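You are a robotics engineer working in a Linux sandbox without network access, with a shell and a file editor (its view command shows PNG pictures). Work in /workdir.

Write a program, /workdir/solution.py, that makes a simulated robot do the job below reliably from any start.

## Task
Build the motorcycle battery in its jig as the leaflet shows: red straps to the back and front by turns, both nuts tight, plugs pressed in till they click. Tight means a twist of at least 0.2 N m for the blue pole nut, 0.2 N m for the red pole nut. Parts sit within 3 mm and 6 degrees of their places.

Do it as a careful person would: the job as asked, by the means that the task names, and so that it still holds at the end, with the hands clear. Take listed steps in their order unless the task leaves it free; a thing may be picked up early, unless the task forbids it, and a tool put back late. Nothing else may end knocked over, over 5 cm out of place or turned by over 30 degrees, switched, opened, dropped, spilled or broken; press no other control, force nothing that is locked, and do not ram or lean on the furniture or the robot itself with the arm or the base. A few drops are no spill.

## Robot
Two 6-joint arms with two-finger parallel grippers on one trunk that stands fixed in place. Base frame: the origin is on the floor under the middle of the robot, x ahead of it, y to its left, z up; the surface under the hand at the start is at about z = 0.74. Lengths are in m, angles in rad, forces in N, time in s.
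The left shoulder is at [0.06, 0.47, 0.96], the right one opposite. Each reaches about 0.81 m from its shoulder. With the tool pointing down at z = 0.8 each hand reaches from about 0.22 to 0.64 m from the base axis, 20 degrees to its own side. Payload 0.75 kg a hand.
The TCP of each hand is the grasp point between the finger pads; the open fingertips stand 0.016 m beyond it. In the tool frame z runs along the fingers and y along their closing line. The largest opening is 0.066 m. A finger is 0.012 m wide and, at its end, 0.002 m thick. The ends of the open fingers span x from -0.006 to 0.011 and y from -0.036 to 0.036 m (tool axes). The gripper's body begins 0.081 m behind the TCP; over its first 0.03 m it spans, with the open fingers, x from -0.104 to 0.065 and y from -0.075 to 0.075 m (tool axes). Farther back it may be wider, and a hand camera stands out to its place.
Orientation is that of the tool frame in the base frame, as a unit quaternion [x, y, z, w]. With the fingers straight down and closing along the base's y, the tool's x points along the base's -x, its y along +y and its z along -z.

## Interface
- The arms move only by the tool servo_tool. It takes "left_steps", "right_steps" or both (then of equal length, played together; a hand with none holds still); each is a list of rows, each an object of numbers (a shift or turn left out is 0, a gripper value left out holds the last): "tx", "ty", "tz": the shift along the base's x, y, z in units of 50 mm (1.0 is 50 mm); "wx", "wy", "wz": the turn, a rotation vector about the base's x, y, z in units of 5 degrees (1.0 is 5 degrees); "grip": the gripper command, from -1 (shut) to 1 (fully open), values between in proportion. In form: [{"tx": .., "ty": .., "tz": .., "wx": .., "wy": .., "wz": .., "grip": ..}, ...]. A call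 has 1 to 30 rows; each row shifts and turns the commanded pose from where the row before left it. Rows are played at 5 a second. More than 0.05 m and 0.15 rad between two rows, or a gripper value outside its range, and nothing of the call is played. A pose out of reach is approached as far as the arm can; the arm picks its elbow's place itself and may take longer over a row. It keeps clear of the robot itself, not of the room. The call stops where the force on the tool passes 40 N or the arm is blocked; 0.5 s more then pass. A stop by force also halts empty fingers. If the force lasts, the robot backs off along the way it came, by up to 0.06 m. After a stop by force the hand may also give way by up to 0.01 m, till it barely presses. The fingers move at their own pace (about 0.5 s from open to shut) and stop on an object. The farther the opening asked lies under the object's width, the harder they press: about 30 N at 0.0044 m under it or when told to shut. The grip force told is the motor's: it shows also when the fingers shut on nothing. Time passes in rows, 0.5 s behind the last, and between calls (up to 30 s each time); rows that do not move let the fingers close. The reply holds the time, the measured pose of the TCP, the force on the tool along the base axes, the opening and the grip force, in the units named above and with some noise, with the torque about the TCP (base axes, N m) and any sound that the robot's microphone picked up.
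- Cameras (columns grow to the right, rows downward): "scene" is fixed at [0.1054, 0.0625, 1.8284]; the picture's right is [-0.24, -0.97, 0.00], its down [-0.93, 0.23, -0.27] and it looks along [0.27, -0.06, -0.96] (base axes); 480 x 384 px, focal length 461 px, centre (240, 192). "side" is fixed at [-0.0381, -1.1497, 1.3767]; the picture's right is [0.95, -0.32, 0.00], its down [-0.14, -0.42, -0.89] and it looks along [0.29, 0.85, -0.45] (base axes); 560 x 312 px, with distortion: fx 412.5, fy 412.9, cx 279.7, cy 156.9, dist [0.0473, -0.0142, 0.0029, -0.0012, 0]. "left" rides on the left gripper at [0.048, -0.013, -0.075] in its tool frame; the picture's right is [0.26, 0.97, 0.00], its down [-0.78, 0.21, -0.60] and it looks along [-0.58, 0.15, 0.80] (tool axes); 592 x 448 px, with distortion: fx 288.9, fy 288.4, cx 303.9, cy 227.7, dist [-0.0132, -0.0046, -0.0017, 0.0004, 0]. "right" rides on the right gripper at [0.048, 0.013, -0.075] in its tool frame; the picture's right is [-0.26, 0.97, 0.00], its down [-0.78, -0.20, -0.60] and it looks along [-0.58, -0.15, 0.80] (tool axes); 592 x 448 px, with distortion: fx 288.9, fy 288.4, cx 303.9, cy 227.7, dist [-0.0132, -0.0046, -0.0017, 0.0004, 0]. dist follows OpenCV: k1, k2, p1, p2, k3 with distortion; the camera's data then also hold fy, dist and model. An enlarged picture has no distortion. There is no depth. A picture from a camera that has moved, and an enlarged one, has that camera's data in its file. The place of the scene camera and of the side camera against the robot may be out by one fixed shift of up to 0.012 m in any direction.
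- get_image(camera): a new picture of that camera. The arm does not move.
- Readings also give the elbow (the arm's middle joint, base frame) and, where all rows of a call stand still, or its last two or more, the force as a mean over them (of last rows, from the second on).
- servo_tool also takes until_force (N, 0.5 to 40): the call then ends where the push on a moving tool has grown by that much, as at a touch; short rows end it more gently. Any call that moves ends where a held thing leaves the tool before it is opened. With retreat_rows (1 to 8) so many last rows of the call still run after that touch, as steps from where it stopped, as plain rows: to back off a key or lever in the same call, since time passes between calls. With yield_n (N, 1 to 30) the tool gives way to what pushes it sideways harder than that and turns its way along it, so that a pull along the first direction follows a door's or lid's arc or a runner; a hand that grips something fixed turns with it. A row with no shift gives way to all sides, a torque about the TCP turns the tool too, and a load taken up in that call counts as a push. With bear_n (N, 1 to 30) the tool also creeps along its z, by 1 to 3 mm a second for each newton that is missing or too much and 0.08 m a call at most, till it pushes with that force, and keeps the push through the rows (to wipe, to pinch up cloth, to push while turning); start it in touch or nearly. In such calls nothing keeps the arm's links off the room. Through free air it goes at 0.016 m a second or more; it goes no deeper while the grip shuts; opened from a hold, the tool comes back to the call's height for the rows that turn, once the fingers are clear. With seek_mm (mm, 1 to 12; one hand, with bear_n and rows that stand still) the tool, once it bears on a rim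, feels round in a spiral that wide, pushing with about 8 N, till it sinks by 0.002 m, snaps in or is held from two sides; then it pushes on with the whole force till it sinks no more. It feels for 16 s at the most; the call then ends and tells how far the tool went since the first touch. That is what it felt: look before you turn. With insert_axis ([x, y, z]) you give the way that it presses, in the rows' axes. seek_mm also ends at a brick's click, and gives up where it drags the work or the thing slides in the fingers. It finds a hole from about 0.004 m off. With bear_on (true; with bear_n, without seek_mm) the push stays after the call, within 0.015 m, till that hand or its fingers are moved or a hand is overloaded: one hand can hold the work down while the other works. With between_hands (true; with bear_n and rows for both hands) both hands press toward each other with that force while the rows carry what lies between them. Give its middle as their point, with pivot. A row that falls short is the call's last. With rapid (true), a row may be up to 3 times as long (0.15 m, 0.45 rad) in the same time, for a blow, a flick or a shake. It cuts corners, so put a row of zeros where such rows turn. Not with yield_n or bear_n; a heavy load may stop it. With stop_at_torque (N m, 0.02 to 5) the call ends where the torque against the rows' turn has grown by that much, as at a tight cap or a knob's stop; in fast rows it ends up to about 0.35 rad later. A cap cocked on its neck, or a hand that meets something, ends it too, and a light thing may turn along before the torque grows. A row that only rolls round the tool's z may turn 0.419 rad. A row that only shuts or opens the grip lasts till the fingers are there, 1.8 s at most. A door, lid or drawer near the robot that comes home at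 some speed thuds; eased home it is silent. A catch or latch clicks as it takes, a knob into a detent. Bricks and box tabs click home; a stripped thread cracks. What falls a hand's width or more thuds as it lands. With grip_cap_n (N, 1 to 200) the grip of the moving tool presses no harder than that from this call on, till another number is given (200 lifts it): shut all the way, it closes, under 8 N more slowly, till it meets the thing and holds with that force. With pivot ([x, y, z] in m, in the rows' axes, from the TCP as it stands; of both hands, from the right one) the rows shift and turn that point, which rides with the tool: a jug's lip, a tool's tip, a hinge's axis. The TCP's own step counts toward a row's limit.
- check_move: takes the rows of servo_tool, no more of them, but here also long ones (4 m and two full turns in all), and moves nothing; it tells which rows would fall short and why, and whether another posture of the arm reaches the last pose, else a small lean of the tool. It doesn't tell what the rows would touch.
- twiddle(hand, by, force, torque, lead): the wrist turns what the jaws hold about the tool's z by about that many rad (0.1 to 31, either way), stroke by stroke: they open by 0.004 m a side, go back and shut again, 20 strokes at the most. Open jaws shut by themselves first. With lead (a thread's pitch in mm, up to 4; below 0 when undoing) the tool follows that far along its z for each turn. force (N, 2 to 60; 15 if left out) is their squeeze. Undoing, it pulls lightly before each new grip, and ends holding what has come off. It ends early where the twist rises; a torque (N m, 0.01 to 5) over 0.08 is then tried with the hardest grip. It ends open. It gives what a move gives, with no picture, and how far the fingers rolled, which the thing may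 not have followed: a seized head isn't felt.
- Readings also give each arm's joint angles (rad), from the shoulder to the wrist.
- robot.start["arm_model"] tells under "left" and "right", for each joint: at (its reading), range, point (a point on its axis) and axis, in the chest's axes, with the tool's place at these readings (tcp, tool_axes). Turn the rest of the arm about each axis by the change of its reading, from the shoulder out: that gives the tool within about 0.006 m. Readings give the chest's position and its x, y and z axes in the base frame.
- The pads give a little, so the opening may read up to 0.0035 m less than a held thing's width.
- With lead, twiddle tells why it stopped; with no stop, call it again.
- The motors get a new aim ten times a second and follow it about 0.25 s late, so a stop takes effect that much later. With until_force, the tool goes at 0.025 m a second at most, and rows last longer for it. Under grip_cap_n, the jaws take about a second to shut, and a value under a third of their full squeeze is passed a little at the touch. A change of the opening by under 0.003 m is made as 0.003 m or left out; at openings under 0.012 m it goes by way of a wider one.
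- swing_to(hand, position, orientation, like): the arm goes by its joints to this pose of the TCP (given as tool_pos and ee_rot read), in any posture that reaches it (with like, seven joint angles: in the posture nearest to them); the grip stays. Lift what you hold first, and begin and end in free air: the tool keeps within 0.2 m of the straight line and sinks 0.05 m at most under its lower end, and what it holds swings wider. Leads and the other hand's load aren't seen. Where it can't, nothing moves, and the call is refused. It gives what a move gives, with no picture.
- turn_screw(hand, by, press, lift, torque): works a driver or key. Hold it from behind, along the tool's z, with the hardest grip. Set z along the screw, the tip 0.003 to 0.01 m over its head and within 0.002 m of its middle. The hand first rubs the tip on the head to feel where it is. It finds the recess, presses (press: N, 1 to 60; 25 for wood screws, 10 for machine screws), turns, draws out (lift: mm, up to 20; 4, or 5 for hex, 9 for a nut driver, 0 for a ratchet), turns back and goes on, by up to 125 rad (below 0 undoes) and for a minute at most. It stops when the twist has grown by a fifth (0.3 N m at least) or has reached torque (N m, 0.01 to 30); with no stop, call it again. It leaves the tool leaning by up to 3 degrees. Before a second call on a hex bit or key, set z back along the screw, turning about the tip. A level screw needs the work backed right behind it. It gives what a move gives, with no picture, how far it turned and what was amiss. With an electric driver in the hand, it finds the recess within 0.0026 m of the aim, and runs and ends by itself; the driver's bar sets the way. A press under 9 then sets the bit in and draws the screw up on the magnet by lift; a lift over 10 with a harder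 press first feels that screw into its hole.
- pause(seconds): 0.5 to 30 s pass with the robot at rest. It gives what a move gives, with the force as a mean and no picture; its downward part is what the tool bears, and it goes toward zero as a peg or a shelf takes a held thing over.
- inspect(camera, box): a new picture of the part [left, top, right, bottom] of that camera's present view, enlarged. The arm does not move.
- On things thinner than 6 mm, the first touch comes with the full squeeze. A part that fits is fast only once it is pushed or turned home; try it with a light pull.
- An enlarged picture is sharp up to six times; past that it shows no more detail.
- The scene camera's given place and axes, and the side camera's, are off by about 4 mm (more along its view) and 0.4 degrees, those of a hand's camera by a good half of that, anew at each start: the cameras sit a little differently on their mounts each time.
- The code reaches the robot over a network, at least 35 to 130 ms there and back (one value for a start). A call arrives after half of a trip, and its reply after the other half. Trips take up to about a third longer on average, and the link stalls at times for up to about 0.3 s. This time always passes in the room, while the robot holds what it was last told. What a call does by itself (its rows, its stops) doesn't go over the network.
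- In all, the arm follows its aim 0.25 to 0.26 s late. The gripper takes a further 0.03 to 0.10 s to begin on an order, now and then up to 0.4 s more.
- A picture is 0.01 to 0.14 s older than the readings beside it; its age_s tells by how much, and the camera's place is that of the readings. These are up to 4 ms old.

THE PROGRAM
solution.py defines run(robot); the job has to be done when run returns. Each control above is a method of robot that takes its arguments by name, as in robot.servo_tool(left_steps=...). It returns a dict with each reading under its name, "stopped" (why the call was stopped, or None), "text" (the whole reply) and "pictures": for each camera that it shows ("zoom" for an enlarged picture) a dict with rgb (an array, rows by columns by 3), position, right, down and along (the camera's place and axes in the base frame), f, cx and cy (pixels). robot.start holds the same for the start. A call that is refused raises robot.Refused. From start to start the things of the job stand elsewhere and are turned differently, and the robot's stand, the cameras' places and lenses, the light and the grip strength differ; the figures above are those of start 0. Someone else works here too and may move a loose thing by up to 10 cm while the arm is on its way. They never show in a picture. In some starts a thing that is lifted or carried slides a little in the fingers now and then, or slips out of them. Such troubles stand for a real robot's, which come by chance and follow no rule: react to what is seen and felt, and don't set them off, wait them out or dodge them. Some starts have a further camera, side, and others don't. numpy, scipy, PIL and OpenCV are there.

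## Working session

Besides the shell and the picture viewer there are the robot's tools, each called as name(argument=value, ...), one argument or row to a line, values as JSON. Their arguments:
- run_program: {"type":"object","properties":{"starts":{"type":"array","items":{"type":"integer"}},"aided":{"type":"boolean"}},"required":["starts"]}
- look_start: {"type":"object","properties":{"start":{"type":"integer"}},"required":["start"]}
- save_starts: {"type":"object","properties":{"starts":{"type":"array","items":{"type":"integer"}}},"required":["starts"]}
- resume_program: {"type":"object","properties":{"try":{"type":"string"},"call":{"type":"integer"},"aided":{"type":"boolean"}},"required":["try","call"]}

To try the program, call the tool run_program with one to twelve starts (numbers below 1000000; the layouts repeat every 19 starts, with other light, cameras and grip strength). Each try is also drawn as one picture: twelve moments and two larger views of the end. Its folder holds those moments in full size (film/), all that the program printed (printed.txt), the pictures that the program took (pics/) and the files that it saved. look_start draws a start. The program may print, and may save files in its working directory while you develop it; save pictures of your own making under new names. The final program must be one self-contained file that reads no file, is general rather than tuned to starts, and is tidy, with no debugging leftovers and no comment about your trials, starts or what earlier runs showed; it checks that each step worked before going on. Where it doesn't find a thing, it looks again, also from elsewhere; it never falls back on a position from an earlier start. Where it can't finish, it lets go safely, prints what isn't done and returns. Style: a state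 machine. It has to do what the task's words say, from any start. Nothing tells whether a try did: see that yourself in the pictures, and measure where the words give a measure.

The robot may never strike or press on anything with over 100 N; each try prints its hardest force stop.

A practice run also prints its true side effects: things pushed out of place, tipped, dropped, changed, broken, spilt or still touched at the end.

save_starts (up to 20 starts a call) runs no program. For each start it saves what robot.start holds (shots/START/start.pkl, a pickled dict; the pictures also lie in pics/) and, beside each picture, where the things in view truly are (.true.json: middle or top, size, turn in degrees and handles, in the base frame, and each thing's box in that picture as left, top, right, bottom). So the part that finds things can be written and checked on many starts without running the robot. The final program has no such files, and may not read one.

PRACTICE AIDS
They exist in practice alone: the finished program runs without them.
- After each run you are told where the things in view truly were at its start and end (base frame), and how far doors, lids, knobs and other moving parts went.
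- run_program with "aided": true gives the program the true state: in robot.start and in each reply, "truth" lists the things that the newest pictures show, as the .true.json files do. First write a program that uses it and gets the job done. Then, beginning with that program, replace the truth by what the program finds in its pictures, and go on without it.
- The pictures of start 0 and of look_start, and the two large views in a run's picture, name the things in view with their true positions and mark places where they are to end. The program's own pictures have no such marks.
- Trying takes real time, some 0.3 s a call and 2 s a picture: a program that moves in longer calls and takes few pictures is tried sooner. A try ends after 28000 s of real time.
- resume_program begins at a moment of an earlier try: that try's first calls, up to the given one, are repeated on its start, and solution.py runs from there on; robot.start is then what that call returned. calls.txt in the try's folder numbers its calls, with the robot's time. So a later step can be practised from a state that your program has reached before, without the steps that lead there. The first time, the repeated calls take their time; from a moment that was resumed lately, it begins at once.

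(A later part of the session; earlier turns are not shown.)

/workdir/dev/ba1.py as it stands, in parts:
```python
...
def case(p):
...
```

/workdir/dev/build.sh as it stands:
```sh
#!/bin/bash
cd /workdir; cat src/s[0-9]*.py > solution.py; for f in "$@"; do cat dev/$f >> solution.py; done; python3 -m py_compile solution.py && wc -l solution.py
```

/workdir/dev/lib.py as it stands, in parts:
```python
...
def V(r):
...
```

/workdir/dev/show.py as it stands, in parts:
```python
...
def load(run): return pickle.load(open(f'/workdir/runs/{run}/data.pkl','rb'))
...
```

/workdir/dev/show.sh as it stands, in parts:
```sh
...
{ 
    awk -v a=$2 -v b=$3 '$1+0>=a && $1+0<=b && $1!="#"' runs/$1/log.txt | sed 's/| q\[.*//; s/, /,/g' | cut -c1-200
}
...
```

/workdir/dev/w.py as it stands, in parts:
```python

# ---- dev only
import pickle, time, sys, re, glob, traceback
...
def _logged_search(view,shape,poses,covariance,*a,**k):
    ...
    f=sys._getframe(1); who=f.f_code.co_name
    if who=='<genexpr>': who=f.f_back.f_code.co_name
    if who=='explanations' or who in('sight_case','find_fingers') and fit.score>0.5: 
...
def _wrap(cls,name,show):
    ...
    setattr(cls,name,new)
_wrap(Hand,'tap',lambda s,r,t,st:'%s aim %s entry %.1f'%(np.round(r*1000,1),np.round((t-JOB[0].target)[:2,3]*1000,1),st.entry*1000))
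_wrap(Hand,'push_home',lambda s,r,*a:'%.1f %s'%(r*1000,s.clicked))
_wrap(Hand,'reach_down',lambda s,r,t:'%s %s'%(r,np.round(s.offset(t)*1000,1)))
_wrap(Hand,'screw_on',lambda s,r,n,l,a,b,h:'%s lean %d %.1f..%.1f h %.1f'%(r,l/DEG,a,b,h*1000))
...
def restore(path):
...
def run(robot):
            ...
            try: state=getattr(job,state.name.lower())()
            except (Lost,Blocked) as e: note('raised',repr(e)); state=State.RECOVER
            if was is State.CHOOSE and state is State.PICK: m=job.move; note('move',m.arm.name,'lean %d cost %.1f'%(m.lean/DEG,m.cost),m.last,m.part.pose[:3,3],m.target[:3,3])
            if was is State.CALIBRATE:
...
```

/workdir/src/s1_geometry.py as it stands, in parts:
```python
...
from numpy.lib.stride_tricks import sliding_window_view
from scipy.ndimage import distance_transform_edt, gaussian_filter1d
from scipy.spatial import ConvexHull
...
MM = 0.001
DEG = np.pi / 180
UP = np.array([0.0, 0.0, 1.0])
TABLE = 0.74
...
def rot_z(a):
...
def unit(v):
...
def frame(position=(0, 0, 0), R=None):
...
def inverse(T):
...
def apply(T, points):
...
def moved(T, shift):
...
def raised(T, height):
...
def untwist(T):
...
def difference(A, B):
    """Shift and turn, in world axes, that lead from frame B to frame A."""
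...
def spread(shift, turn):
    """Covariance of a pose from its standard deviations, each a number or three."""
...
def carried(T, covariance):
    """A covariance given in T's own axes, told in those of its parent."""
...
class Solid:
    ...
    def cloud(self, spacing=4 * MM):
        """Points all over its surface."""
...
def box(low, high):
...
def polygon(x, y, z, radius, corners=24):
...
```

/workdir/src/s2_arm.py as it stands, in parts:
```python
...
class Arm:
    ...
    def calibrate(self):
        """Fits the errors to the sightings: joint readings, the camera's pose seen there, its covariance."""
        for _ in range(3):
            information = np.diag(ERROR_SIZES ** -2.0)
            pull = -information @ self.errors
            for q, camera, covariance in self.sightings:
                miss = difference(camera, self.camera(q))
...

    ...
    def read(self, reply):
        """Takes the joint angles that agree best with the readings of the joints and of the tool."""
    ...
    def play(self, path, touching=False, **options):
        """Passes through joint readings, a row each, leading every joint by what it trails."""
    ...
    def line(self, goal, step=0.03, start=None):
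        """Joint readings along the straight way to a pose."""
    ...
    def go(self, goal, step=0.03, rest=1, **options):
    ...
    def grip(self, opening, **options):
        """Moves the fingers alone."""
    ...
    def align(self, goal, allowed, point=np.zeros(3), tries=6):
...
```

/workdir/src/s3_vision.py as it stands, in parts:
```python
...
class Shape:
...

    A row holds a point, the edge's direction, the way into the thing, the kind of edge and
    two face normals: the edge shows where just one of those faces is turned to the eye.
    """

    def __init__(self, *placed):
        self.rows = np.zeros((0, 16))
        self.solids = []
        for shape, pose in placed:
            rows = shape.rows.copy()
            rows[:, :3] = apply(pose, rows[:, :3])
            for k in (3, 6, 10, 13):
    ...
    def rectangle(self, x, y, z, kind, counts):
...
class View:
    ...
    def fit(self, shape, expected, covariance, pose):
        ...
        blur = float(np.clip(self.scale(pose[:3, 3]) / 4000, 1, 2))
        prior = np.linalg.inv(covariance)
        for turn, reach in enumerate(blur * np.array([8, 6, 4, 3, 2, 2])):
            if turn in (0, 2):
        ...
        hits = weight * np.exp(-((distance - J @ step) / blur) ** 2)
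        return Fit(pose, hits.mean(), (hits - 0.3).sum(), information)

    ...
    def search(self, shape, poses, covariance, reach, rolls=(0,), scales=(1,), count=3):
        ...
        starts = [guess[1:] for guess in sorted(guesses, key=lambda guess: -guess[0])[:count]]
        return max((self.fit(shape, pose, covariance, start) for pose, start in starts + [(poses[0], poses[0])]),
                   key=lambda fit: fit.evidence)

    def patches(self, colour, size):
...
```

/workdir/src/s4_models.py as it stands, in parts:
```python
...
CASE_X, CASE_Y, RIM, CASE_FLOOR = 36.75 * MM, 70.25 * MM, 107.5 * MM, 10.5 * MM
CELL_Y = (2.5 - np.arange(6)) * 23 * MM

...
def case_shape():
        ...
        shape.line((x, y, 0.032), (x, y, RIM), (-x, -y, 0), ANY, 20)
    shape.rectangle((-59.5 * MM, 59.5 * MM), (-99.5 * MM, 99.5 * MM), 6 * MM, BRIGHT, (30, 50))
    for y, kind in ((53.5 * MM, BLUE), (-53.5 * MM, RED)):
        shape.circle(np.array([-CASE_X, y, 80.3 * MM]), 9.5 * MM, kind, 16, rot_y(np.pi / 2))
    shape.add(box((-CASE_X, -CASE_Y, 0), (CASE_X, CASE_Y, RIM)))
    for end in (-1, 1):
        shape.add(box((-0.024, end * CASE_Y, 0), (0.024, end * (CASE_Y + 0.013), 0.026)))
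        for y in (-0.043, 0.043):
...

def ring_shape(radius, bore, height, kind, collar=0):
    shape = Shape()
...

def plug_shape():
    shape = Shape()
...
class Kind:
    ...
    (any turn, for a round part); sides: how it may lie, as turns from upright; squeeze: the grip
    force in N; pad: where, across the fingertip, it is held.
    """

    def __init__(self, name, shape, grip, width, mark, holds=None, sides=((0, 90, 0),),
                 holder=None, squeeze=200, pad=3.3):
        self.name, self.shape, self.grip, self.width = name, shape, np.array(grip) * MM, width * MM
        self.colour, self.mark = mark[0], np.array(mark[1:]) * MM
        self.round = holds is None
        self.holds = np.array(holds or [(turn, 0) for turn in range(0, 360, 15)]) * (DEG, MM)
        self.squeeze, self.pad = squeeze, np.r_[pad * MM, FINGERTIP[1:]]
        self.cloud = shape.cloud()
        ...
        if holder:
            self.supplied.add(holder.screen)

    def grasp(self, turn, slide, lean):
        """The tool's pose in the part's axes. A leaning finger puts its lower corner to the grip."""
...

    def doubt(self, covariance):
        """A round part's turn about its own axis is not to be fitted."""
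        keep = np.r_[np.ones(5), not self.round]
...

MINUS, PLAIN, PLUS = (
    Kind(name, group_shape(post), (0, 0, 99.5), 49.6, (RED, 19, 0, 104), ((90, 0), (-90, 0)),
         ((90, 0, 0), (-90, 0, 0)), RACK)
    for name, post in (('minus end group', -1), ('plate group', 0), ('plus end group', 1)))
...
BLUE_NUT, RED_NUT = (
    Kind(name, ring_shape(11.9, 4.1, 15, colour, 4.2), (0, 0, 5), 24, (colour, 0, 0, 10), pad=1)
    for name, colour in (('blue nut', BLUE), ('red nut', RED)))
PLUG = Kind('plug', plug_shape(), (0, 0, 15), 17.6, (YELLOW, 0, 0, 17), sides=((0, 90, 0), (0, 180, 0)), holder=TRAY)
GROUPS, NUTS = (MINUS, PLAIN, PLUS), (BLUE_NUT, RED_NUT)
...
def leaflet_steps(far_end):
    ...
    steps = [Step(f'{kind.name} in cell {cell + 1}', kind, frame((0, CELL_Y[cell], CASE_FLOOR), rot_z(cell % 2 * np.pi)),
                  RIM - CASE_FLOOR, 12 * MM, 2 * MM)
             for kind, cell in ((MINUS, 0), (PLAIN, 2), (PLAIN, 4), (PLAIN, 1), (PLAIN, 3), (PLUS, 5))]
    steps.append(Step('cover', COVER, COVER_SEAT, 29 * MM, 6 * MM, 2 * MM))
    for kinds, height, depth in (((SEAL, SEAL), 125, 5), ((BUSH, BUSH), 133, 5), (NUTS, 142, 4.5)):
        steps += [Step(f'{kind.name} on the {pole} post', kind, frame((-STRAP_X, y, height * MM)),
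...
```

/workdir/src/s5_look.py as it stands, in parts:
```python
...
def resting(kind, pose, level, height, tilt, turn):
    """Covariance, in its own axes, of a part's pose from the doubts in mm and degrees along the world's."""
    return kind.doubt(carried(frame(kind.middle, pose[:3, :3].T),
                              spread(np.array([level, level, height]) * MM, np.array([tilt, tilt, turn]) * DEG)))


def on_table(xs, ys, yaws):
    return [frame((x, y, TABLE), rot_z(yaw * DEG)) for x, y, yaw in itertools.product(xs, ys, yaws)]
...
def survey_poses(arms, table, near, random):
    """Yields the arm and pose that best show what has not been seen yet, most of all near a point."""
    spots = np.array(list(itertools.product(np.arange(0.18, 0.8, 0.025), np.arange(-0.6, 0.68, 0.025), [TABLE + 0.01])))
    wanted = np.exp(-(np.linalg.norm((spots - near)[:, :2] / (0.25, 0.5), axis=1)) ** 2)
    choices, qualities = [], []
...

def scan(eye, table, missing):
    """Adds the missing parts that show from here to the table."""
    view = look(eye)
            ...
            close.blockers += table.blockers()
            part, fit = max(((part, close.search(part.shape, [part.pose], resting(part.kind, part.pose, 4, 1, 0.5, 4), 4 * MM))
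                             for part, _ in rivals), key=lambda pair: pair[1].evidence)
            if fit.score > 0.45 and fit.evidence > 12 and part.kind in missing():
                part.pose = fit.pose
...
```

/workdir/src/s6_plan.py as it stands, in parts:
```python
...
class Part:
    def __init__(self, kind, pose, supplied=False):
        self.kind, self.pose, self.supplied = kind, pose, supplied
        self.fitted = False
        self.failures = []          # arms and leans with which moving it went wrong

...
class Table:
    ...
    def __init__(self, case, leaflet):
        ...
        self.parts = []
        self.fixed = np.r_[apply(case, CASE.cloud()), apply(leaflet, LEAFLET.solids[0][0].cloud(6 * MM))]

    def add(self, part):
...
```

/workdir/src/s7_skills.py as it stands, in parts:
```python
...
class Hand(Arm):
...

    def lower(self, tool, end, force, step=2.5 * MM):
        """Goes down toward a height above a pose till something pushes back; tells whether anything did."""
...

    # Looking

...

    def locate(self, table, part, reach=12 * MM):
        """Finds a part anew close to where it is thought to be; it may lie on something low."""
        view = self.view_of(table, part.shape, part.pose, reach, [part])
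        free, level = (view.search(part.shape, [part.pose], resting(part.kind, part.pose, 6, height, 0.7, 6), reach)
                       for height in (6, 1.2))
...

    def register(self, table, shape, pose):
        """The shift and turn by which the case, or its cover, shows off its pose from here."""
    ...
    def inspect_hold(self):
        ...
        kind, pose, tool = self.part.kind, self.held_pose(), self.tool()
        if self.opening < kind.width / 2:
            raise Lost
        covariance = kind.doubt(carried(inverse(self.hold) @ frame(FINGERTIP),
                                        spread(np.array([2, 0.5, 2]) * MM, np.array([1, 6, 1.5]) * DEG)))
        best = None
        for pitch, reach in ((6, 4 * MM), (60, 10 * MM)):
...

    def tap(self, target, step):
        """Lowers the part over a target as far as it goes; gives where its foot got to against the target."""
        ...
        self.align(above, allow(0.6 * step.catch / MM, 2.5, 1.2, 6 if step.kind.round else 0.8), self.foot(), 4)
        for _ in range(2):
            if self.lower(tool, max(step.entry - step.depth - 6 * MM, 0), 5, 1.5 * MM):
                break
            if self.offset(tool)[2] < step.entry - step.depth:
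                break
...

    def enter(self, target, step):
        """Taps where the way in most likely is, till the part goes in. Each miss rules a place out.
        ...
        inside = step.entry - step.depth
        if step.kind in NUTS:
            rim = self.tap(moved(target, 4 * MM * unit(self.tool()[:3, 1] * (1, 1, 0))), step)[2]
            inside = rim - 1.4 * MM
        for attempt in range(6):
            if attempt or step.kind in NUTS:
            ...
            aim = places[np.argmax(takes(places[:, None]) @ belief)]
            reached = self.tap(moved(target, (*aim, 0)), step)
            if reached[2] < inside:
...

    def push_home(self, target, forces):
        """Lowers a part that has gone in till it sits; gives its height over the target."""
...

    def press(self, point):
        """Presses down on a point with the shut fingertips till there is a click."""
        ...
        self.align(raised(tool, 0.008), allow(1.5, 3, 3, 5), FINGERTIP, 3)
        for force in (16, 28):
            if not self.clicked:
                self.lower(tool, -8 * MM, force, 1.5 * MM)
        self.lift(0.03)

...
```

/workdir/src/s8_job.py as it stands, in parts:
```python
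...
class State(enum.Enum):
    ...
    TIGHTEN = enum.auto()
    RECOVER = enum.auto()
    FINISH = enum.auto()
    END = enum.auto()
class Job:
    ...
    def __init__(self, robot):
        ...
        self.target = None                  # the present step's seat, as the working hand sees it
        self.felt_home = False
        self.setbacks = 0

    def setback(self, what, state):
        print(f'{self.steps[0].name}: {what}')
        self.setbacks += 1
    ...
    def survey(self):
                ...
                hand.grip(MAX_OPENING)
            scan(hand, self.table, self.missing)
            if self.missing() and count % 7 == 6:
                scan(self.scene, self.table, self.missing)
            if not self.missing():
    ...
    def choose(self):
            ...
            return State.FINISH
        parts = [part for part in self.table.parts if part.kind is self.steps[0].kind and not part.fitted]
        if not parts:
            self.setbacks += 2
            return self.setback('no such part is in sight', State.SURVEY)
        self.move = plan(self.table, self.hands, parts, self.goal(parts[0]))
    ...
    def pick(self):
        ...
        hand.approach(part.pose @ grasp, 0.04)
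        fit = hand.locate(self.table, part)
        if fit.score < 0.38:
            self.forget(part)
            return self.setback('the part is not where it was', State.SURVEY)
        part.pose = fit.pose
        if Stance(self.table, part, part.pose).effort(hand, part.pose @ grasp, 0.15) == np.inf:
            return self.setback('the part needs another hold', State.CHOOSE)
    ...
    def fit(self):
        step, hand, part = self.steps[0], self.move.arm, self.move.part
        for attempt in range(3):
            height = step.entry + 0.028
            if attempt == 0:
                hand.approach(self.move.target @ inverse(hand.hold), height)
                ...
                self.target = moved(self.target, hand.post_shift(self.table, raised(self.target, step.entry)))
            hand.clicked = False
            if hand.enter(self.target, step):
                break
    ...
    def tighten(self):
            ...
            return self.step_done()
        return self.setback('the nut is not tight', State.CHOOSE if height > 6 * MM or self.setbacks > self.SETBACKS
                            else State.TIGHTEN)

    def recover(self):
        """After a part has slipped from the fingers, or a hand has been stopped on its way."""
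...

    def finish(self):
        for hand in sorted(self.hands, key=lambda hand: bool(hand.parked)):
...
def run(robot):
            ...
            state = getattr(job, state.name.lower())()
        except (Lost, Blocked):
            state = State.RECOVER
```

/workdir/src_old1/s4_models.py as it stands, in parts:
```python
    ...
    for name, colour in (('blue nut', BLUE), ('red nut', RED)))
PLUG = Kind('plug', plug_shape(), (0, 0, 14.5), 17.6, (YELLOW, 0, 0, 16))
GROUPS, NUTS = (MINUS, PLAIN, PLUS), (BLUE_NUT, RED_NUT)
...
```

```bash
cd /workdir; cat > /tmp/ed.py <<'EOF'
def sub(f,a,b,n=1):
    p='/workdir/src/'+[x for x in __import__('os').listdir('/workdir/src') if x.startswith(f)][0]; t=open(p).read()
    assert t.count(a)>=1,(f,a)
    assert n==0 or t.count(a)==n,(f,a,t.count(a))
    open(p,'w').write(t.replace(a,b))
def between(f,a,b,new):
    p='/workdir/src/'+[x for x in __import__('os').listdir('/workdir/src') if x.startswith(f)][0]; t=open(p).read()
    assert t.count(a)==1,(f,a,t.count(a)); i=t.index(a); j=t.index(b,i+len(a)) if b else len(t)
    open(p,'w').write(t[:i]+new+t[j:])
EOF
cp /tmp/ed.py dev/ed.py; cat > /tmp/e1.py <<'EOF'
exec(open('/workdir/dev/ed.py').read())
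sub('s3','''    two face normals: the edge shows where just one of those faces is turned to the eye.
    """
''','''    two face normals: the edge shows where just one of those faces is turned to the eye.
    A round thing has a spin: how far it may have to be turned about its axis to fit.
    """
''')
sub('s3','''        self.solids = []
        for shape, pose in placed:
''','''        self.solids = []
        self.spin = None
        for shape, pose in placed:
''')
sub('s3','''        prior = np.linalg.inv(covariance)
        for turn''','''        prior = np.linalg.inv(covariance + 1e-12 * np.eye(6))
        if shape.spin is not None:
            prior = block_diag(np.linalg.inv(covariance[:5, :5]), shape.spin ** -2)
        for turn''')
sub('s3','''        return Fit(pose, hits.mean()''','''        if shape.spin is not None:
            pose = pose @ frame(R=rot_z(-untwist(inverse(expected) @ pose)[5]))
        return Fit(pose, hits.mean()''')
sub('s3','''    shape.rectangle((-59.5 * MM, 59.5 * MM), (-99.5 * MM, 99.5 * MM), 6 * MM, BRIGHT, (30, 50))
''','''    shape.rectangle((-JIG_X, JIG_X), (-JIG_Y, JIG_Y), JIG_TOP, BRIGHT, (30, 50))
''') if False else None
sub('s1','from scipy.ndimage','from scipy.linalg import block_diag\nfrom scipy.ndimage')
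sub('s4','''    shape.rectangle((-59.5 * MM, 59.5 * MM), (-99.5 * MM, 99.5 * MM), 6 * MM, BRIGHT, (30, 50))
''','''    shape.rectangle((-JIG_X, JIG_X), (-JIG_Y, JIG_Y), JIG_TOP, BRIGHT, (30, 50))
''')
sub('s4','''CELL_Y = (2.5''','''JIG_X, JIG_Y, JIG_TOP = 59.5 * MM, 99.5 * MM, 6 * MM
CELL_Y = (2.5''')
sub('s4','''    shape.add(box((-CASE_X, -CASE_Y, 0), (CASE_X, CASE_Y, RIM)))
''','''    shape.add(box((-CASE_X, -CASE_Y, 0), (CASE_X, CASE_Y, RIM)))
    shape.add(box((-JIG_X, -JIG_Y, 0), (JIG_X, JIG_Y, JIG_TOP)))
''')
between('s4','def ring_shape','def plug_shape','''def ring_shape(radius, bore, height, kind):
    shape = Shape()
    shape.body([polygon(0, 0, z * MM, radius * MM, 32) for z in (0, height)], kind, 1, 4)
    for z in (0, height):
        shape.circle(z * MM * UP, radius * MM, ANY, 24)
        shape.circle(z * MM * UP, bore * MM, DARK, 24)
    return shape


def nut_shape(kind):
    """A twelve-sided head on a round collar."""
    shape = Shape()
    head = [polygon(0, 0, z * MM, 12.5 * MM, 12) @ rot_z(15 * DEG) for z in (4, 15)]
    shape.body(head, kind, 3, 4)
    shape.body([polygon(0, 0, z * MM, 8 * MM) for z in (0, 4)], ANY, 1, 2)
    for a, b in zip(head[1], np.roll(head[1], -1, 0)):
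        shape.line(a, b, -(a + b) * (1, 1, 0), ANY, 3)
    shape.circle(np.zeros(3), 8 * MM, ANY, 24)
    for z in (0, 15):
        shape.circle(z * MM * UP, 4.2 * MM, DARK, 24)
    return shape


''')
between('s4','''
    def doubt(self''','\n\nMINUS, PLAIN','')
sub('s4','''    force in N; pad: where, across the fingertip, it is held.
''','''    force in N; pad: where, across the fingertip, it is held; spin: see Shape.
''')
sub('s4','holder=None, squeeze=200, pad=3.3):','holder=None, squeeze=200, pad=3.3, spin=0.01):')
sub('s4','''            self.supplied.add(holder.screen)
''','''            self.supplied.add(holder.screen)
        shape.spin = self.supplied.spin = spin * DEG if self.round else None
''')
sub('s4','''    Kind(name, ring_shape(11.9, 4.1, 15, colour, 4.2), (0, 0, 5), 24, (colour, 0, 0, 10), pad=1)''',
'''    Kind(name, nut_shape(colour), (0, 0, 5), 24.2, (colour, 0, 0, 10), sides=((0, 90, 0), (0, 180, 0)), pad=1, spin=15)''')
sub('s4','group_shape(post), (0, 0, 99.5)','group_shape(post), (0, 0, 94.5)')
sub('s4','plug_shape(), (0, 0, 15)','plug_shape(), (0, 0, 14.5)')
sub('s4','RIM - CASE_FLOOR, 12 * MM, 2 * MM)','RIM - CASE_FLOOR, 6 * MM, 2 * MM)')
sub('s4','(((SEAL, SEAL), 125, 5), ((BUSH, BUSH), 133, 5), (NUTS, 142, 4.5))','(((SEAL, SEAL), 125, 3.5), ((BUSH, BUSH), 133, 3.5), (NUTS, 142, 4))')
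sub('s5','''    return kind.doubt(carried(frame(kind.middle, pose[:3, :3].T),
                              spread(np.array([level, level, height]) * MM, np.array([tilt, tilt, turn]) * DEG)))
''','''    return carried(frame(kind.middle, pose[:3, :3].T),
                   spread(np.array([level, level, height]) * MM, np.array([tilt, tilt, turn]) * DEG))


def refind(view, part, reach):
    """Fits a part near its pose. It is taken to lie flat unless it clearly rests on something."""
    flat, propped = (view.search(part.shape, [part.pose], resting(part.kind, part.pose, 6, height, tilt, 6), reach)
                     for height, tilt in ((1.2, 0.7), (6, 6)))
    change = difference(propped.pose, flat.pose)
    apart = abs(change[2]) > 4 * MM or np.linalg.norm(change[3:5]) > 3 * DEG
    return propped if apart and propped.score > flat.score + 0.1 else flat
''')
sub('s5','''    spots = np.array(list(itertools.product(np.arange(0.18, 0.8, 0.025), np.arange(-0.6, 0.68, 0.025), [TABLE + 0.01])))
''','''    spots = table.case[:3, 3] + list(itertools.product(np.arange(-0.22, 0.33, 0.025), np.arange(-0.6, 0.6, 0.025), [0.01]))
''')
sub('s5','''            part, fit = max(((part, close.search(part.shape, [part.pose], resting(part.kind, part.pose, 4, 1, 0.5, 4), 4 * MM))
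                             for part, _ in rivals), key=lambda pair: pair[1].evidence)
''','''            part, fit = max(((part, refind(close, part, 4 * MM)) for part, _ in rivals), key=lambda pair: pair[1].evidence)
''')
sub('s6','''        self.fixed = np.r_[apply(case, CASE.cloud()), apply(leaflet, LEAFLET.solids[0][0].cloud(6 * MM))]
''','''        walls = CASE.cloud()
        walls = np.r_[walls[walls[:, 2] < RIM - MM], CASE.rows[:, :3]]
        self.fixed = np.r_[apply(case, walls), apply(leaflet, LEAFLET.solids[0][0].cloud(6 * MM))]
''')
between('s7','    def lower(self','    # Looking','''    def lower(self, tool, end, force, step=2.5 * MM, enough=-np.inf):
        """Goes down toward a height above a pose till it is low enough or held back; gives the height it got to.

        The joints' friction can stop a move too, so a stop only counts if the next try gets no farther.
        """
        height = self.offset(tool)[2]
        for attempt in range(5):
            arrived = self.play(self.upright_path(tool, height, end, step), touching=True, until_force=force + attempt)
            before, height = height, self.offset(tool)[2]
            if arrived or height < enough or attempt and before - height < 0.4 * MM:
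                break
        return height

''')
between('s7','    def locate(self','    def register','''    def locate(self, table, part, reach=12 * MM):
        return refind(self.view_of(table, part.shape, part.pose, reach, [part]), part, reach)

''')
sub('s7','''        covariance = kind.doubt(carried(inverse(self.hold) @ frame(FINGERTIP),
                                        spread(np.array([2, 0.5, 2]) * MM, np.array([1, 6, 1.5]) * DEG)))
''','''        covariance = carried(inverse(self.hold) @ frame(FINGERTIP),
                             spread(np.array([2, 0.5, 2]) * MM, np.array([1, 6, 1.5]) * DEG))
''')
sub('s7','if self.opening < kind.width / 2:','if self.opening < kind.width - 7 * MM:')
sub('s7','''        for _ in range(3):
            if self.offset(tool)[2] < 1.5 * MM or self.lower(tool, 0, 6, 3 * MM):
                break
''','''        for _ in range(2):
            if self.lower(tool, 0, 6, 3 * MM, 1.5 * MM) < 1.5 * MM:
                break
''')
between('s7','    def tap(self','    def enter','''    def tap(self, target, step, inside):
        """Lowers the part over a target till it is held back or inside; gives where its foot got to."""
        tool = target @ inverse(self.hold)
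        above = raised(tool, step.entry + 5 * MM)
        self.go(above, 5 * MM)
        self.align(above, allow(0.6 * step.catch / MM, 2.5, 1.2, 6 if step.kind.round else 0.8), self.foot(), 4)
        self.lower(tool, step.entry - step.depth - 8 * MM, 5, 1.5 * MM, inside)
        return self.offset(tool)

''')
sub('s7','''            rim = self.tap(moved(target, 4 * MM * unit(self.tool()[:3, 1] * (1, 1, 0))), step)[2]
            inside = rim - 1.4 * MM
''','''            rim = self.tap(moved(target, 4 * MM * unit(self.tool()[:3, 1] * (1, 1, 0))), step, inside)[2]
            inside = np.clip(rim - step.entry, -1.5 * MM, 1.5 * MM) + step.entry - 1.5 * MM
''')
sub('s7','''(*aim, 0)), step)''','''(*aim, 0)), step, inside)''')
sub('s7','''            if step.kind in NUTS:
                inside = max(inside, reached[2] - 1.4 * MM)
''','')
between('s7','    def push_home','    def press','''    def push_home(self, target):
        """Lowers a part that has gone in till it sits; gives its height over the target."""
        tool = target @ inverse(self.hold)
        for _ in range(2):
            tool = moved(tool, self.offset(tool) * (0.5, 0.5, 0))
            height = self.lower(tool, -5 * MM, 6, 4 * MM if self.offset(tool)[2] > 0.03 else 1.5 * MM, 2 * MM)
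            if height < 2.5 * MM:
                break
        return height

    def push_till_click(self, tool):
        for force in (13, 20, 27):
            if not self.clicked:
                self.play(self.upright_path(tool, self.offset(tool)[2], -(4 + 0.7 * force) * MM, 1.5 * MM),
                          touching=True, until_force=force)
        self.play([self.q])

''')
sub('s7','''        for force in (16, 28):
            if not self.clicked:
                self.lower(tool, -8 * MM, force, 1.5 * MM)
''','''        self.push_till_click(tool)
''')
sub('s8','''    RECOVER = enum.auto()
''','''    LOST = enum.auto()
    BLOCKED = enum.auto()
''')
sub('s8','''        for _ in range(2):
            if hand.lower(tool, -6 * MM, 4, 1.5 * MM):
                break
''','''        hand.lower(tool, -8 * MM, 4, 1.5 * MM, 0.5 * MM)
''')
sub('s8','''        self.felt_home = False
        if step.kind not in NUTS:
            forces = (12, 20) if step.kind is PLUG else (6, 8)
            self.felt_home = hand.push_home(self.target, forces) < 3.5 * MM
''','''        if step.kind is PLUG:
            hand.push_till_click(self.target @ inverse(hand.hold))
            self.felt_home = hand.clicked
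        elif step.kind not in NUTS:
            self.felt_home = hand.push_home(self.target) < 3.5 * MM
''')
sub('s8','''        step, hand, part = self.steps[0], self.move.arm, self.move.part
        for attempt in range(3):
''','''        step, hand, part = self.steps[0], self.move.arm, self.move.part
        self.target, self.felt_home, hand.clicked = self.move.target, False, False
        for attempt in range(3):
''')
sub('s8','''            hand.clicked = False
            if hand.enter''','''            if hand.enter''')
between('s8','    def recover(self','    def finish','''    def lost(self):
        """The fingers may have caught the part elsewhere, so they open before the hand moves."""
        hand, part = self.move.arm, self.move.part
        if hand.part is None:
            hand.grip(part.kind.width + 9 * MM)
            return self.setback('the fingers slipped off', State.CHOOSE)
        hand.release()
        if self.move.last and np.linalg.norm((part.pose - self.move.target)[:2, 3]) < 0.02:
            return self.setback('the part slipped from the fingers over its seat', State.CHECK)
        self.forget(part)
        return self.setback('the part slipped from the fingers', State.SURVEY)

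    def blocked(self):
        hand, part = self.move.arm, self.move.part
        part.failures.append((hand, self.move.lean))
        self.move = self.move._replace(last=True)
        if hand.part and self.setbacks > self.SETBACKS + 2:
            hand.lower(hand.tool(), TABLE - hand.held_pose()[2, 3], 5)
            hand.release()
        return self.setback('the hand did not get there', State.SET_DOWN if hand.part else State.CHOOSE)

''')
sub('s8','''        except (Lost, Blocked):
            state = State.RECOVER
''','''        except Lost:
            state = State.LOST
        except Blocked:
            state = State.BLOCKED
''')
sub('s8','''        parts = [part for part in self.table.parts if part.kind is self.steps[0].kind and not part.fitted]
''','''        parts = [part for part in self.table.parts if part.kind is self.steps[0].kind and not part.fitted]
        if parts and parts[0].on_thread:
            return State.TIGHTEN
''')
sub('s8','''        if step.kind in NUTS:
            return State.TIGHTEN
''','''        if step.kind in NUTS:
            part.on_thread = True
            return State.TIGHTEN
''')
sub('s8','''        return self.setback('the nut is not tight', State.CHOOSE if height > 6 * MM or self.setbacks > self.SETBACKS
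                            else State.TIGHTEN)
''','''        nut.on_thread = height < 6 * MM or self.setbacks % 2 == 0
        return self.setback('the nut is not tight', State.CHOOSE)
''')
sub('s6','''        self.fitted = False
''','''        self.fitted = self.on_thread = False
''')
EOF
python3 /tmp/e1.py; python3 - <<'EOF'
p='/workdir/dev/w.py'; t=open(p).read()
t=t.replace("lambda s,r,t,st:'%s aim","lambda s,r,t,st,i:'%s aim").replace("state=State.RECOVER","state=State.LOST if isinstance(e,Lost) else State.BLOCKED")
t=t.replace("if who=='<genexpr>': who=f.f_back.f_code.co_name","""while who in('<genexpr>','refind'): f=f.f_back; who=f.f_code.co_name""")
t=t.replace("_wrap(Hand,'reach_down'","_wrap(Hand,'push_till_click',lambda s,r,t:'%.1f %s'%(s.offset(t)[2]*1000,s.clicked))\n_wrap(Hand,'reach_down'")
open(p,'w').write(t)
EOF
cat > /tmp/nut2.py <<'EOF'
exec(open('/workdir/dev/lib.py').read())
R=pickle.load(open('/workdir/runs/027_start0/data.pkl','rb'))['rec']
for r in R:
    k=[k for k in KINDS if ' '+k.name+' ' in r['tag'] and k in NUTS+(SEAL,BUSH)]
    if not k or float(r['tag'].split()[-2])<0.3: continue
    k=k[0]; v=V(r); v.slopes=functools.cache(v.slopes)
    if 'hold' in r['tag']: v.blockers=[(hand_shadow(r['opening']),r['tool'],1.2*MM)]
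    C=r['covariance']
    f=[v.search(k.shape,[r['pose']@frame(R=rot_z(a*DEG))],C,3*MM) for a in ((0,10,20) if k in NUTS else (0,))]
    if k in NUTS or 'scan' in r['tag']: print(r['tag'],'|',' '.join('%.2f %d'%(x.score,x.evidence) for x in f),np.round([(x.pose-r['pose'])[2,3]*1000 for x in f],1))
EOF
python3 /tmp/nut2.py
```

```text
004 scan red nut 0.43 11 | 0.84 55 0.84 55 0.84 55 [0. 0. 0.]
008 scan seal 0.80 44 | 0.77 47 [-0.3]
010 scan seal 0.37 5 | 0.32 1 [0.]
011 scan seal 0.36 4 | 0.33 3 [0.]
013 scan blue nut 0.43 11 | 0.79 51 0.84 56 0.84 56 [ 0.1 -0.1 -0.1]
015 scan bush 0.88 50 | 0.87 58 [-0.1]
020 scan red nut 0.31 0 | 0.39 12 0.40 12 0.41 14 [-0. -0.  0.]
025 scan red nut 0.54 8 | 0.32 2 0.34 5 0.33 4 [ 0.1 -0.1 -0.3]
029 scan red nut 0.45 5 | 0.34 5 0.31 1 0.34 5 [ 0.1 -0.1 -0.4]
033 scan red nut 0.51 8 | 0.33 3 0.34 5 0.30 0 [-0. -0. -0.]
036 scan red nut 0.43 6 | 0.31 0 0.29 -1 0.27 -3 [-0.  -0.  -0.1]
041 scan red nut 0.35 2 | 0.33 2 0.31 0 0.33 3 [-0.1 -0.  -0. ]
042 scan red nut 0.30 0 | 0.29 -1 0.32 2 0.31 1 [ 0. -0.  0.]
043 scan seal 0.42 9 | 0.33 2 [-0.]
047 scan seal 0.85 48 | 0.84 55 [-0.3]
049 scan blue nut 0.47 14 | 0.77 48 0.87 59 0.87 59 [ 0.1 -0.  -0. ]
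075 scan bush 0.81 42 | 0.78 49 [-0.2]
084 scan red nut 0.45 13 | 0.88 60 0.88 60 0.88 60 [-0.1 -0.  -0. ]
088 scan red nut 0.66 31 | 0.89 61 0.87 59 0.88 60 [0. 0. 0.]
089 scan red nut 0.30 0 | 0.26 -4 0.26 -5 0.25 -6 [-0.   0.1  0.2]
155 scan bush 0.90 53 | 0.90 60 [-0.1]
171 locate blue nut 0.79 43 | 0.93 65 0.96 68 0.96 68 [-2.2 -2.3 -2.3]
172 locate blue nut 0.74 38 | 0.92 64 0.95 67 0.94 67 [-1.2 -1.5 -1.5]
173 inspect_hold blue nut 0.82 33 | 0.88 48 0.81 46 0.78 41 [-0.9 -0.8 -0.6]
176 inspect_hold blue nut 0.82 32 | 0.85 48 0.82 44 0.78 42 [-1.  -0.7 -0.6]
177 inspect_hold blue nut 0.82 33 | 0.87 48 0.83 45 0.77 40 [-0.9 -0.8 -0.6]
179 scan blue nut 0.45 13 | 0.72 48 0.71 47 0.71 46 [-0.2 -0.1 -0. ]
180 scan blue nut 0.33 2 | 0.28 -1 0.37 6 0.32 2 [-0.  -0.1 -0.1]
181 locate blue nut 0.51 18 | 0.59 33 0.59 33 0.58 32 [-2.7 -2.7 -2.6]
182 locate blue nut 0.47 14 | 0.57 30 0.57 30 0.57 30 [-1.5 -1.5 -1.5]
183 inspect_hold blue nut 0.56 16 | 0.66 26 0.65 25 0.65 25 [-1.3 -1.2 -1.1]
184 locate blue nut 0.35 4 | 0.48 23 0.46 20 0.49 24 [7.3 6.8 7.2]
185 locate blue nut 0.30 0 | 0.24 -7 0.26 -5 0.29 -1 [ 0.   0.6 -0.9]
186 scan blue nut 0.82 23 | 0.72 54 0.70 53 0.70 51 [-0.1 -0.2 -0.2]
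188 locate blue nut 0.89 52 | 0.86 73 0.91 80 0.92 81 [-3.3 -3.4 -3.6]
189 locate blue nut 0.76 40 | 0.86 73 0.91 79 0.92 81 [-0.3 -0.4 -0.6]
190 inspect_hold blue nut 0.64 22 | 0.76 45 0.73 42 0.73 42 [-0.2 -0.2 -0.1]
193 inspect_hold blue nut 0.69 25 | 0.77 46 0.74 43 0.73 42 [-0.3 -0.3 -0.2]
194 inspect_hold blue nut 0.70 26 | 0.78 47 0.74 43 0.74 43 [-0.3 -0.2 -0.2]
195 inspect_hold blue nut 0.72 27 | 0.81 50 0.77 46 0.75 45 [-0.3 -0.2 -0.2]
196 inspect_hold blue nut 0.74 28 | 0.81 50 0.77 46 0.76 46 [-0.3 -0.3 -0.2]
197 check blue nut 0.63 29 | 0.78 59 0.70 48 0.79 59 [-0.3 -0.2 -0.3]
199 find_nut blue nut 0.83 46 | 0.94 66 0.94 66 0.94 66 [-2.2 -2.2 -2.2]
201 find_nut blue nut 0.72 36 | 0.81 53 0.81 52 0.81 52 [-2.5 -2.5 -2.5]
202 locate red nut 0.77 41 | 0.95 67 0.95 67 0.95 67 [-2.6 -2.6 -2.6]
203 locate red nut 0.70 35 | 0.93 66 0.93 65 0.93 65 [-1.5 -1.5 -1.5]
204 inspect_hold red nut 0.83 33 | 0.90 42 0.84 41 0.84 40 [-1.2 -1.  -0.8]
207 inspect_hold red nut 0.84 34 | 0.92 45 0.87 43 0.84 40 [-1.4 -1.3 -0.9]
208 inspect_hold red nut 0.82 33 | 0.90 44 0.89 42 0.84 38 [-1.3 -1.3 -0.7]
209 inspect_hold red nut 0.86 35 | 0.94 47 0.93 45 0.87 41 [-1.4 -1.3 -0.9]
210 check red nut 0.52 19 | 0.79 50 0.78 49 0.79 50 [-0.6 -0.6 -0.6]
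212 find_nut red nut 0.75 39 | 0.90 62 0.90 62 0.91 63 [-2. -2. -2.]
214 find_nut red nut 0.76 40 | 0.83 54 0.82 54 0.83 54 [-2.4 -2.4 -2.4]
216 find_nut red nut 0.74 39 | 0.86 58 0.86 57 0.84 56 [-2.  -1.8 -2.2]
218 find_nut red nut 0.77 40 | 0.86 58 0.85 57 0.86 58 [-2.4 -2.4 -2.4]
```

```bash
cd /workdir; cat > /tmp/e1.py <<'EOF'
exec(open('/workdir/dev/ed.py').read())
sub('s3','shape.spin ** -2)','(shape.spin + 1e-4) ** -2)')
sub('s4','spin=0.01)','spin=0)')
sub('s3','''        return max((self.fit(shape, pose, covariance, start) for pose, start in starts + [(poses[0], poses[0])]),
                   key=lambda fit: fit.evidence)
''','''        return max((self.fit(shape, pose, covariance, start @ frame(R=rot_z(spin)))
                    for pose, start in starts + [(poses[0], poses[0])] for spin in {0, shape.spin or 0}),
                   key=lambda fit: fit.evidence)
''')
EOF
python3 /tmp/e1.py; dev/build.sh w.py; cat > /tmp/t.py <<'EOF'
exec(open('/workdir/dev/w.py').read().replace('# ---- dev only','exec(open("/workdir/dev/lib.py").read())'))
class R: pass
job,state,start=restore('/workdir/runs/027_start8/ck0136.pkl')
print(state,[(p.kind.name,p.pose[:2,3].round(3)) for p in job.table.parts])
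T=Table(job.table.case,job.table.leaflet)
for p in job.table.parts:
    p.on_thread=False; T.add(p)
job.table=T; job.steps=leaflet_steps(-1)
while job.steps:
    t=time.time(); step=job.steps[0]
    parts=[p for p in T.parts if p.kind is step.kind and not p.fitted]
    m=plan(T,job.hands,parts,job.goal(parts[0]))
    if m.arm is None: print(step.name,'NONE'); m=m._replace(part=parts[0],last=True)
    else: print(step.name,m.arm.name,'lean %d cost %.1f'%(m.lean/DEG,m.cost),m.last,m.target[:2,3],'%.0fs'%(time.time()-t))
    m.part.supplied=False
    if m.last:
        job.move=m; job.step_done()
        if step.kind in NUTS: s=best_stroke(T,job.hands,m.part); print('   stroke',s and (s[0].name,s[1]/DEG,s[2]-s[3]))
    else: m.part.pose=m.target
EOF
cp /tmp/t.py dev/dry.py; python3 /tmp/t.py
```

```text
1954 solution.py
State.CHOOSE [('minus end group', array([0.54, 0.39])), ('plus end group', array([0.538, 0.46 ])), ('bush', array([0.651, 0.187])), ('bush', array([0.584, 0.509])), ('cover', array([ 0.672, -0.145])), ('seal', array([ 0.461, -0.036])), ('seal', array([ 0.334, -0.451])), ('blue nut', array([ 0.336, -0.269])), ('plug', array([ 0.443, -0.262])), ('plug', array([ 0.443, -0.228])), ('plug', array([ 0.479, -0.228])), ('plug', array([ 0.479, -0.262])), ('plug', array([ 0.515, -0.228])), ('plug', array([ 0.515, -0.262])), ('plate group', array([0.541, 0.318])), ('plate group', array([0.541, 0.354])), ('plate group', array([0.541, 0.426])), ('plate group', array([0.541, 0.498])), ('red nut', array([ 0.396, -0.127]))]
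minus end group in cell 1 left lean 20 cost 1.3 True [0.5617 0.1852] 0s
plate group in cell 3 left lean 25 cost 2.1 True [0.5618 0.1392] 1s
plate group in cell 5 left lean -25 cost 3.5 True [0.5618 0.0932] 0s
plate group in cell 2 left lean 20 cost 1.7 True [0.5617 0.1622] 0s
plate group in cell 4 left lean 29 cost 2.6 True [0.5618 0.1162] 0s
plus end group in cell 6 left lean 35 cost 5.1 True [0.5618 0.0702] 0s
cover right lean 40 cost 10.4 False [0.428 0.12 ] 12s
cover left lean 25 cost 2.3 True [0.5617 0.1277] 1s
seal on the minus post left lean 20 cost 1.3 True [0.5426 0.1852] 1s
seal on the plus post right lean 55 cost 4.6 True [0.5427 0.0702] 6s
bush on the minus post left lean 45 cost 4.2 True [0.5426 0.1852] 6s
bush on the plus post NONE
blue nut on the minus post right lean 95 cost 11.4 False [ 0.428  -0.0675] 11s
blue nut on the minus post left lean 50 cost 3.3 True [0.5426 0.1852] 0s
   stroke ('left', np.float64(0.0), np.float64(5.235987755982988))
red nut on the plus post left lean 29 cost 1.7 True [0.5427 0.0702] 1s
   stroke ('left', np.float64(20.0), np.float64(1.5707963267948966))
plug in cell 6 right lean 10 cost 9.2 False [ 0.428 -0.036] 10s
plug in cell 6 left lean 25 cost 1.9 True [0.5827 0.0702] 3s
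plug in cell 5 right lean 10 cost 8.9 False [ 0.428 -0.036] 9s
plug in cell 5 left lean 25 cost 1.6 True [0.5827 0.0932] 3s
plug in cell 4 right lean 10 cost 8.6 False [ 0.428 -0.036] 8s
plug in cell 4 left lean 25 cost 1.3 True [0.5827 0.1162] 2s
plug in cell 3 right lean 10 cost 8.3 False [ 0.428 -0.036] 7s
plug in cell 3 left lean 20 cost 1.0 True [0.5827 0.1392] 2s
plug in cell 2 right lean 10 cost 8.2 False [ 0.428 -0.036] 6s
plug in cell 2 left lean 20 cost 0.9 True [0.5827 0.1622] 2s
plug in cell 1 right lean 10 cost 8.3 False [ 0.428 -0.036] 6s
plug in cell 1 left lean 20 cost 1.0 True [0.5826 0.1852] 2s
```

```bash
cd /workdir; for s in 1 8; do grep '^# [0-9]* scan' runs/027_start$s/log.txt | sed 's/\[[^]]*\]//; s/true \[[^]]*\]//; s/  */ /g; s/^# //; s/ scan//' | awk '{for(i=1;i<=NF;i++) if($i ~ /^0\.[0-9][0-9]$/ && $i>=0.42){print; break}}' | head -60 | cut -c1-70 | paste - - ; echo; done
```

```text
008 red nut 0.48 12 tilt 0 off [6. 2. 1.]	012 cover 0.76 132 tilt 0 off [7. 3. 1.]
014 seal 0.86 49 tilt 0 off [ 7. 1. -0.]	016 seal 0.81 45 tilt 0 off [ 8. 2. -0.]
020 plug 0.77 27 tilt 0 off [ 7. 1. -0.]	024 plug 0.79 29 tilt 0 off [ 7. -34. -0.]
028 plug 0.78 28 tilt 0 off [ 8. -33. -0.]	032 plug 0.75 26 tilt 0 off [ 8. 1. -0.]
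036 bush 0.82 45 tilt 0 off [7. 1. 1.]	040 plug 0.73 25 tilt 0 off [ 7. 1. -0.]
044 plug 0.77 28 tilt 0 off [ 7. -33. -0.]	048 bush 0.42 10 tilt 0 off [43. 83. 4.]
052 bush 0.45 13 tilt 0 off [ 43. 104. 5.]	053 plate group 0.48 17 tilt 0 off [ 4. 5. -0.]
057 minus end group 0.53 37 tilt 0 off [3. 4. 0.]	058 red nut 0.49 8 tilt 0 off [205. 422. 5.]
059 plate group 0.42 11 tilt 0 off [ 3. -32. -0.]	061 plate group 0.45 14 tilt 0 off [ 3. 4. -1.]
062 red nut 0.46 7 tilt 0 off [205. 372. 5.]	073 plate group 0.51 20 tilt 0 off [ 6. 3. -0.]
075 red nut 0.58 12 tilt 0 off [155. 563. 5.]	077 red nut 0.43 5 tilt 0 off [157. 461. 5.]
081 plus end group 0.58 38 tilt 0 off [5. 2. 0.]	082 plate group 0.43 10 tilt 0 off [ 5. -34. -0.]
098 plate group 0.62 30 tilt 0 off [ 4. 2. -0.]	100 red nut 0.47 6 tilt 0 off [220. 408. 5.]
102 blue nut 0.52 19 tilt 0 off [8. 4. 0.]	136 cover 0.64 97 tilt 0 off [ 5. -0. -0.]
144 cover 0.46 45 tilt 6 off [ 5. -1. -3.]	151 cover 0.42 34 tilt 6 off [ 4. -0. -3.]
184 cover 0.42 19 tilt 6 off [ 4. 4. -4.]	206 cover 0.53 61 tilt 6 off [ 2. 5. -4.]

006 plate group 0.42 12 tilt 0 off [ 1. -11. 0.]	007 red nut 0.47 8 tilt 0 off [199. 398. 5.]
010 plate group 0.42 11 tilt 0 off [ 0. -12. -0.]	014 minus end group 0.49 31 tilt 0 off [ -0. -12. -0.]
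015 plate group 0.43 13 tilt 0 off [-1. 24. -0.]	018 plate group 0.43 13 tilt 0 off [ -1. -13. -0.]
023 red nut 0.42 5 tilt 0 off [196. 642. 5.]	026 plus end group 0.49 30 tilt 0 off [ -2. -13. 0.]
054 bush 0.78 42 tilt 0 off [ -5. -11. 0.]	060 bush 0.59 25 tilt 0 off [-70. 307. 5.]
083 cover 0.75 72 tilt 0 off [ -2. -16. -1.]	086 seal 0.78 41 tilt 0 off [ -0. -16. -1.]
088 seal 0.53 20 tilt 0 off [-123. -432. 7.]	089 blue nut 0.49 16 tilt 0 off [-136. -192. 5.]
092 bush 0.77 41 tilt 0 off [ -1. -15. 0.]	095 plug 0.75 26 tilt 0 off [ -1. -49. -0.]
099 plug 0.74 26 tilt 0 off [ -1. -15. -0.]	103 plug 0.74 26 tilt 0 off [ -1. -15. -0.]
107 plug 0.77 28 tilt 0 off [ -1. -49. -0.]	111 plug 0.70 24 tilt 0 off [ -1. -15. -0.]
115 plug 0.74 26 tilt 0 off [ -1. -49. -0.]	119 plate group 0.61 29 tilt 0 off [ 1. -12. 0.]
123 plate group 0.67 32 tilt 0 off [ 1. -12. 0.]	124 minus end group 0.44 20 tilt 0 off [ 1. -48. 1.]
127 plate group 0.64 24 tilt 0 off [ 1. -12. 0.]	134 cover 0.90 103 tilt 0 off [ -0. -11. -1.]
138 cover 0.86 113 tilt 0 off [ -1. -13. -1.]	140 plate group 0.56 23 tilt 0 off [ 1. -12. -0.]
145 cover 0.81 123 tilt 0 off [ 3. -12. 0.]	146 red nut 0.66 31 tilt 0 off [ 2. -11. 1.]
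156 cover 0.78 116 tilt 0 off [ 4. -13. -0.]	160 cover 0.83 129 tilt 0 off [ 2. -15. -0.]
166 plate group 0.46 9 tilt 0 off [ 17. -137. 0.]	167 cover 0.95 90 tilt 0 off [ 1. -11. -0.]
178 plate group 0.78 6 tilt 0 off [ 18. -146. 0.]	179 minus end group 0.64 5 tilt 6 off [ 3. -18. -9.]
182 cover 0.88 112 tilt 0 off [ 1. -10. -1.]	184 cover 0.80 114 tilt 0 off [ 3. -12. 0.]
190 plate group 0.46 9 tilt 0 off [ 17. -137. 0.]	191 cover 0.95 99 tilt 0 off [ 1. -11. -0.]
199 plate group 0.42 3 tilt 0 off [ 44. -158. -0.]	202 plate group 0.71 27 tilt 0 off [ 1. -18. 0.]
203 cover 0.80 122 tilt 0 off [ 2. -14. -0.]	204 plate group 0.45 2 tilt 0 off [ 35. -168. 0.]
205 minus end group 0.45 2 tilt 6 off [ 20. -40. -9.]	211 cover 0.87 47 tilt 0 off [ -2. -11. -1.]
220 plate group 0.48 9 tilt 0 off [ 17. -137. 0.]	221 cover 0.95 99 tilt 0 off [ 1. -11. -0.]
232 plate group 0.73 23 tilt 0 off [ 2. -16. 0.]	237 plate group 0.53 4 tilt 0 off [ 75. -45. -51.]
242 cover 0.80 54 tilt 0 off [ 1. -14. -0.]	247 plate group 0.47 9 tilt 0 off [ 17. -137. 0.]
251 cover 0.95 93 tilt 0 off [ 1. -11. -0.]	258 cover 0.87 145 tilt 0 off [ 1. -13. -0.]
262 cover 0.93 45 tilt 0 off [ 1. -10. -1.]	263 minus end group 0.49 17 tilt 6 off [ 3. -13. -10.]
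264 plate group 0.58 7 tilt 0 off [ 23. -145. 0.]	
```

```bash
cd /workdir; cat > /tmp/e1.py <<'EOF'
exec(open('/workdir/dev/ed.py').read())
sub('s4','''        self.round = holds is None
''','''        self.round = holds is None
        self.sure = 0.64 if self.round else 0.46        # the score from which a fit is trusted
''')
sub('s5','def scan(eye, table, missing):\n    """Adds the missing parts that show from here to the table."""','def scan(eye, table, missing, leeway):\n    """Adds the missing parts that show from here to the table; the leeway admits poorer fits."""')
sub('s5','if fit.score > 0.45 and fit.evidence > 12','if fit.score > part.kind.sure - leeway and fit.evidence > 12')
sub('s8','scan(hand, self.table, self.missing)','scan(hand, self.table, self.missing, 0.01 * count)')
sub('s8','scan(self.scene, self.table, self.missing)','scan(self.scene, self.table, self.missing, 0.01 * count)')
sub('s8','''        fit = hand.locate(self.table, part)
        if fit.score < 0.38:
            self.forget(part)
            return self.setback('the part is not where it was', State.SURVEY)
        part.pose = fit.pose
''','''        view = hand.view_of(self.table, part.shape, part.pose, 0.012, [part])
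        fit = refind(view, part, 0.012)
        if fit.score < 0.75 * part.kind.sure:
            self.forget(part)
            return self.setback('the part is not where it was', State.SURVEY)
        part.pose = fit.pose
        if part.kind in GROUPS and (kind := sort_of_group(view, part)) is not part.kind:
            part.kind = kind
            return self.setback('this is another sort of group', State.CHOOSE)
''')
between('s7','    def locate(self','    def register','')
sub('s5','''def on_table(''','''def sort_of_group(view, part):
    """Which of the groups, which differ only in their posts, best fits the picture."""
    covariance = resting(part.kind, part.pose, 1, 1, 1, 1)
    return max(GROUPS, key=lambda kind: view.fit(Part(kind, None, part.supplied).shape, part.pose, covariance, part.pose).evidence
               + 4 * (kind is part.kind))


def on_table(''')
EOF
python3 /tmp/e1.py; dev/build.sh w.py
```

```text
1963 solution.py
```

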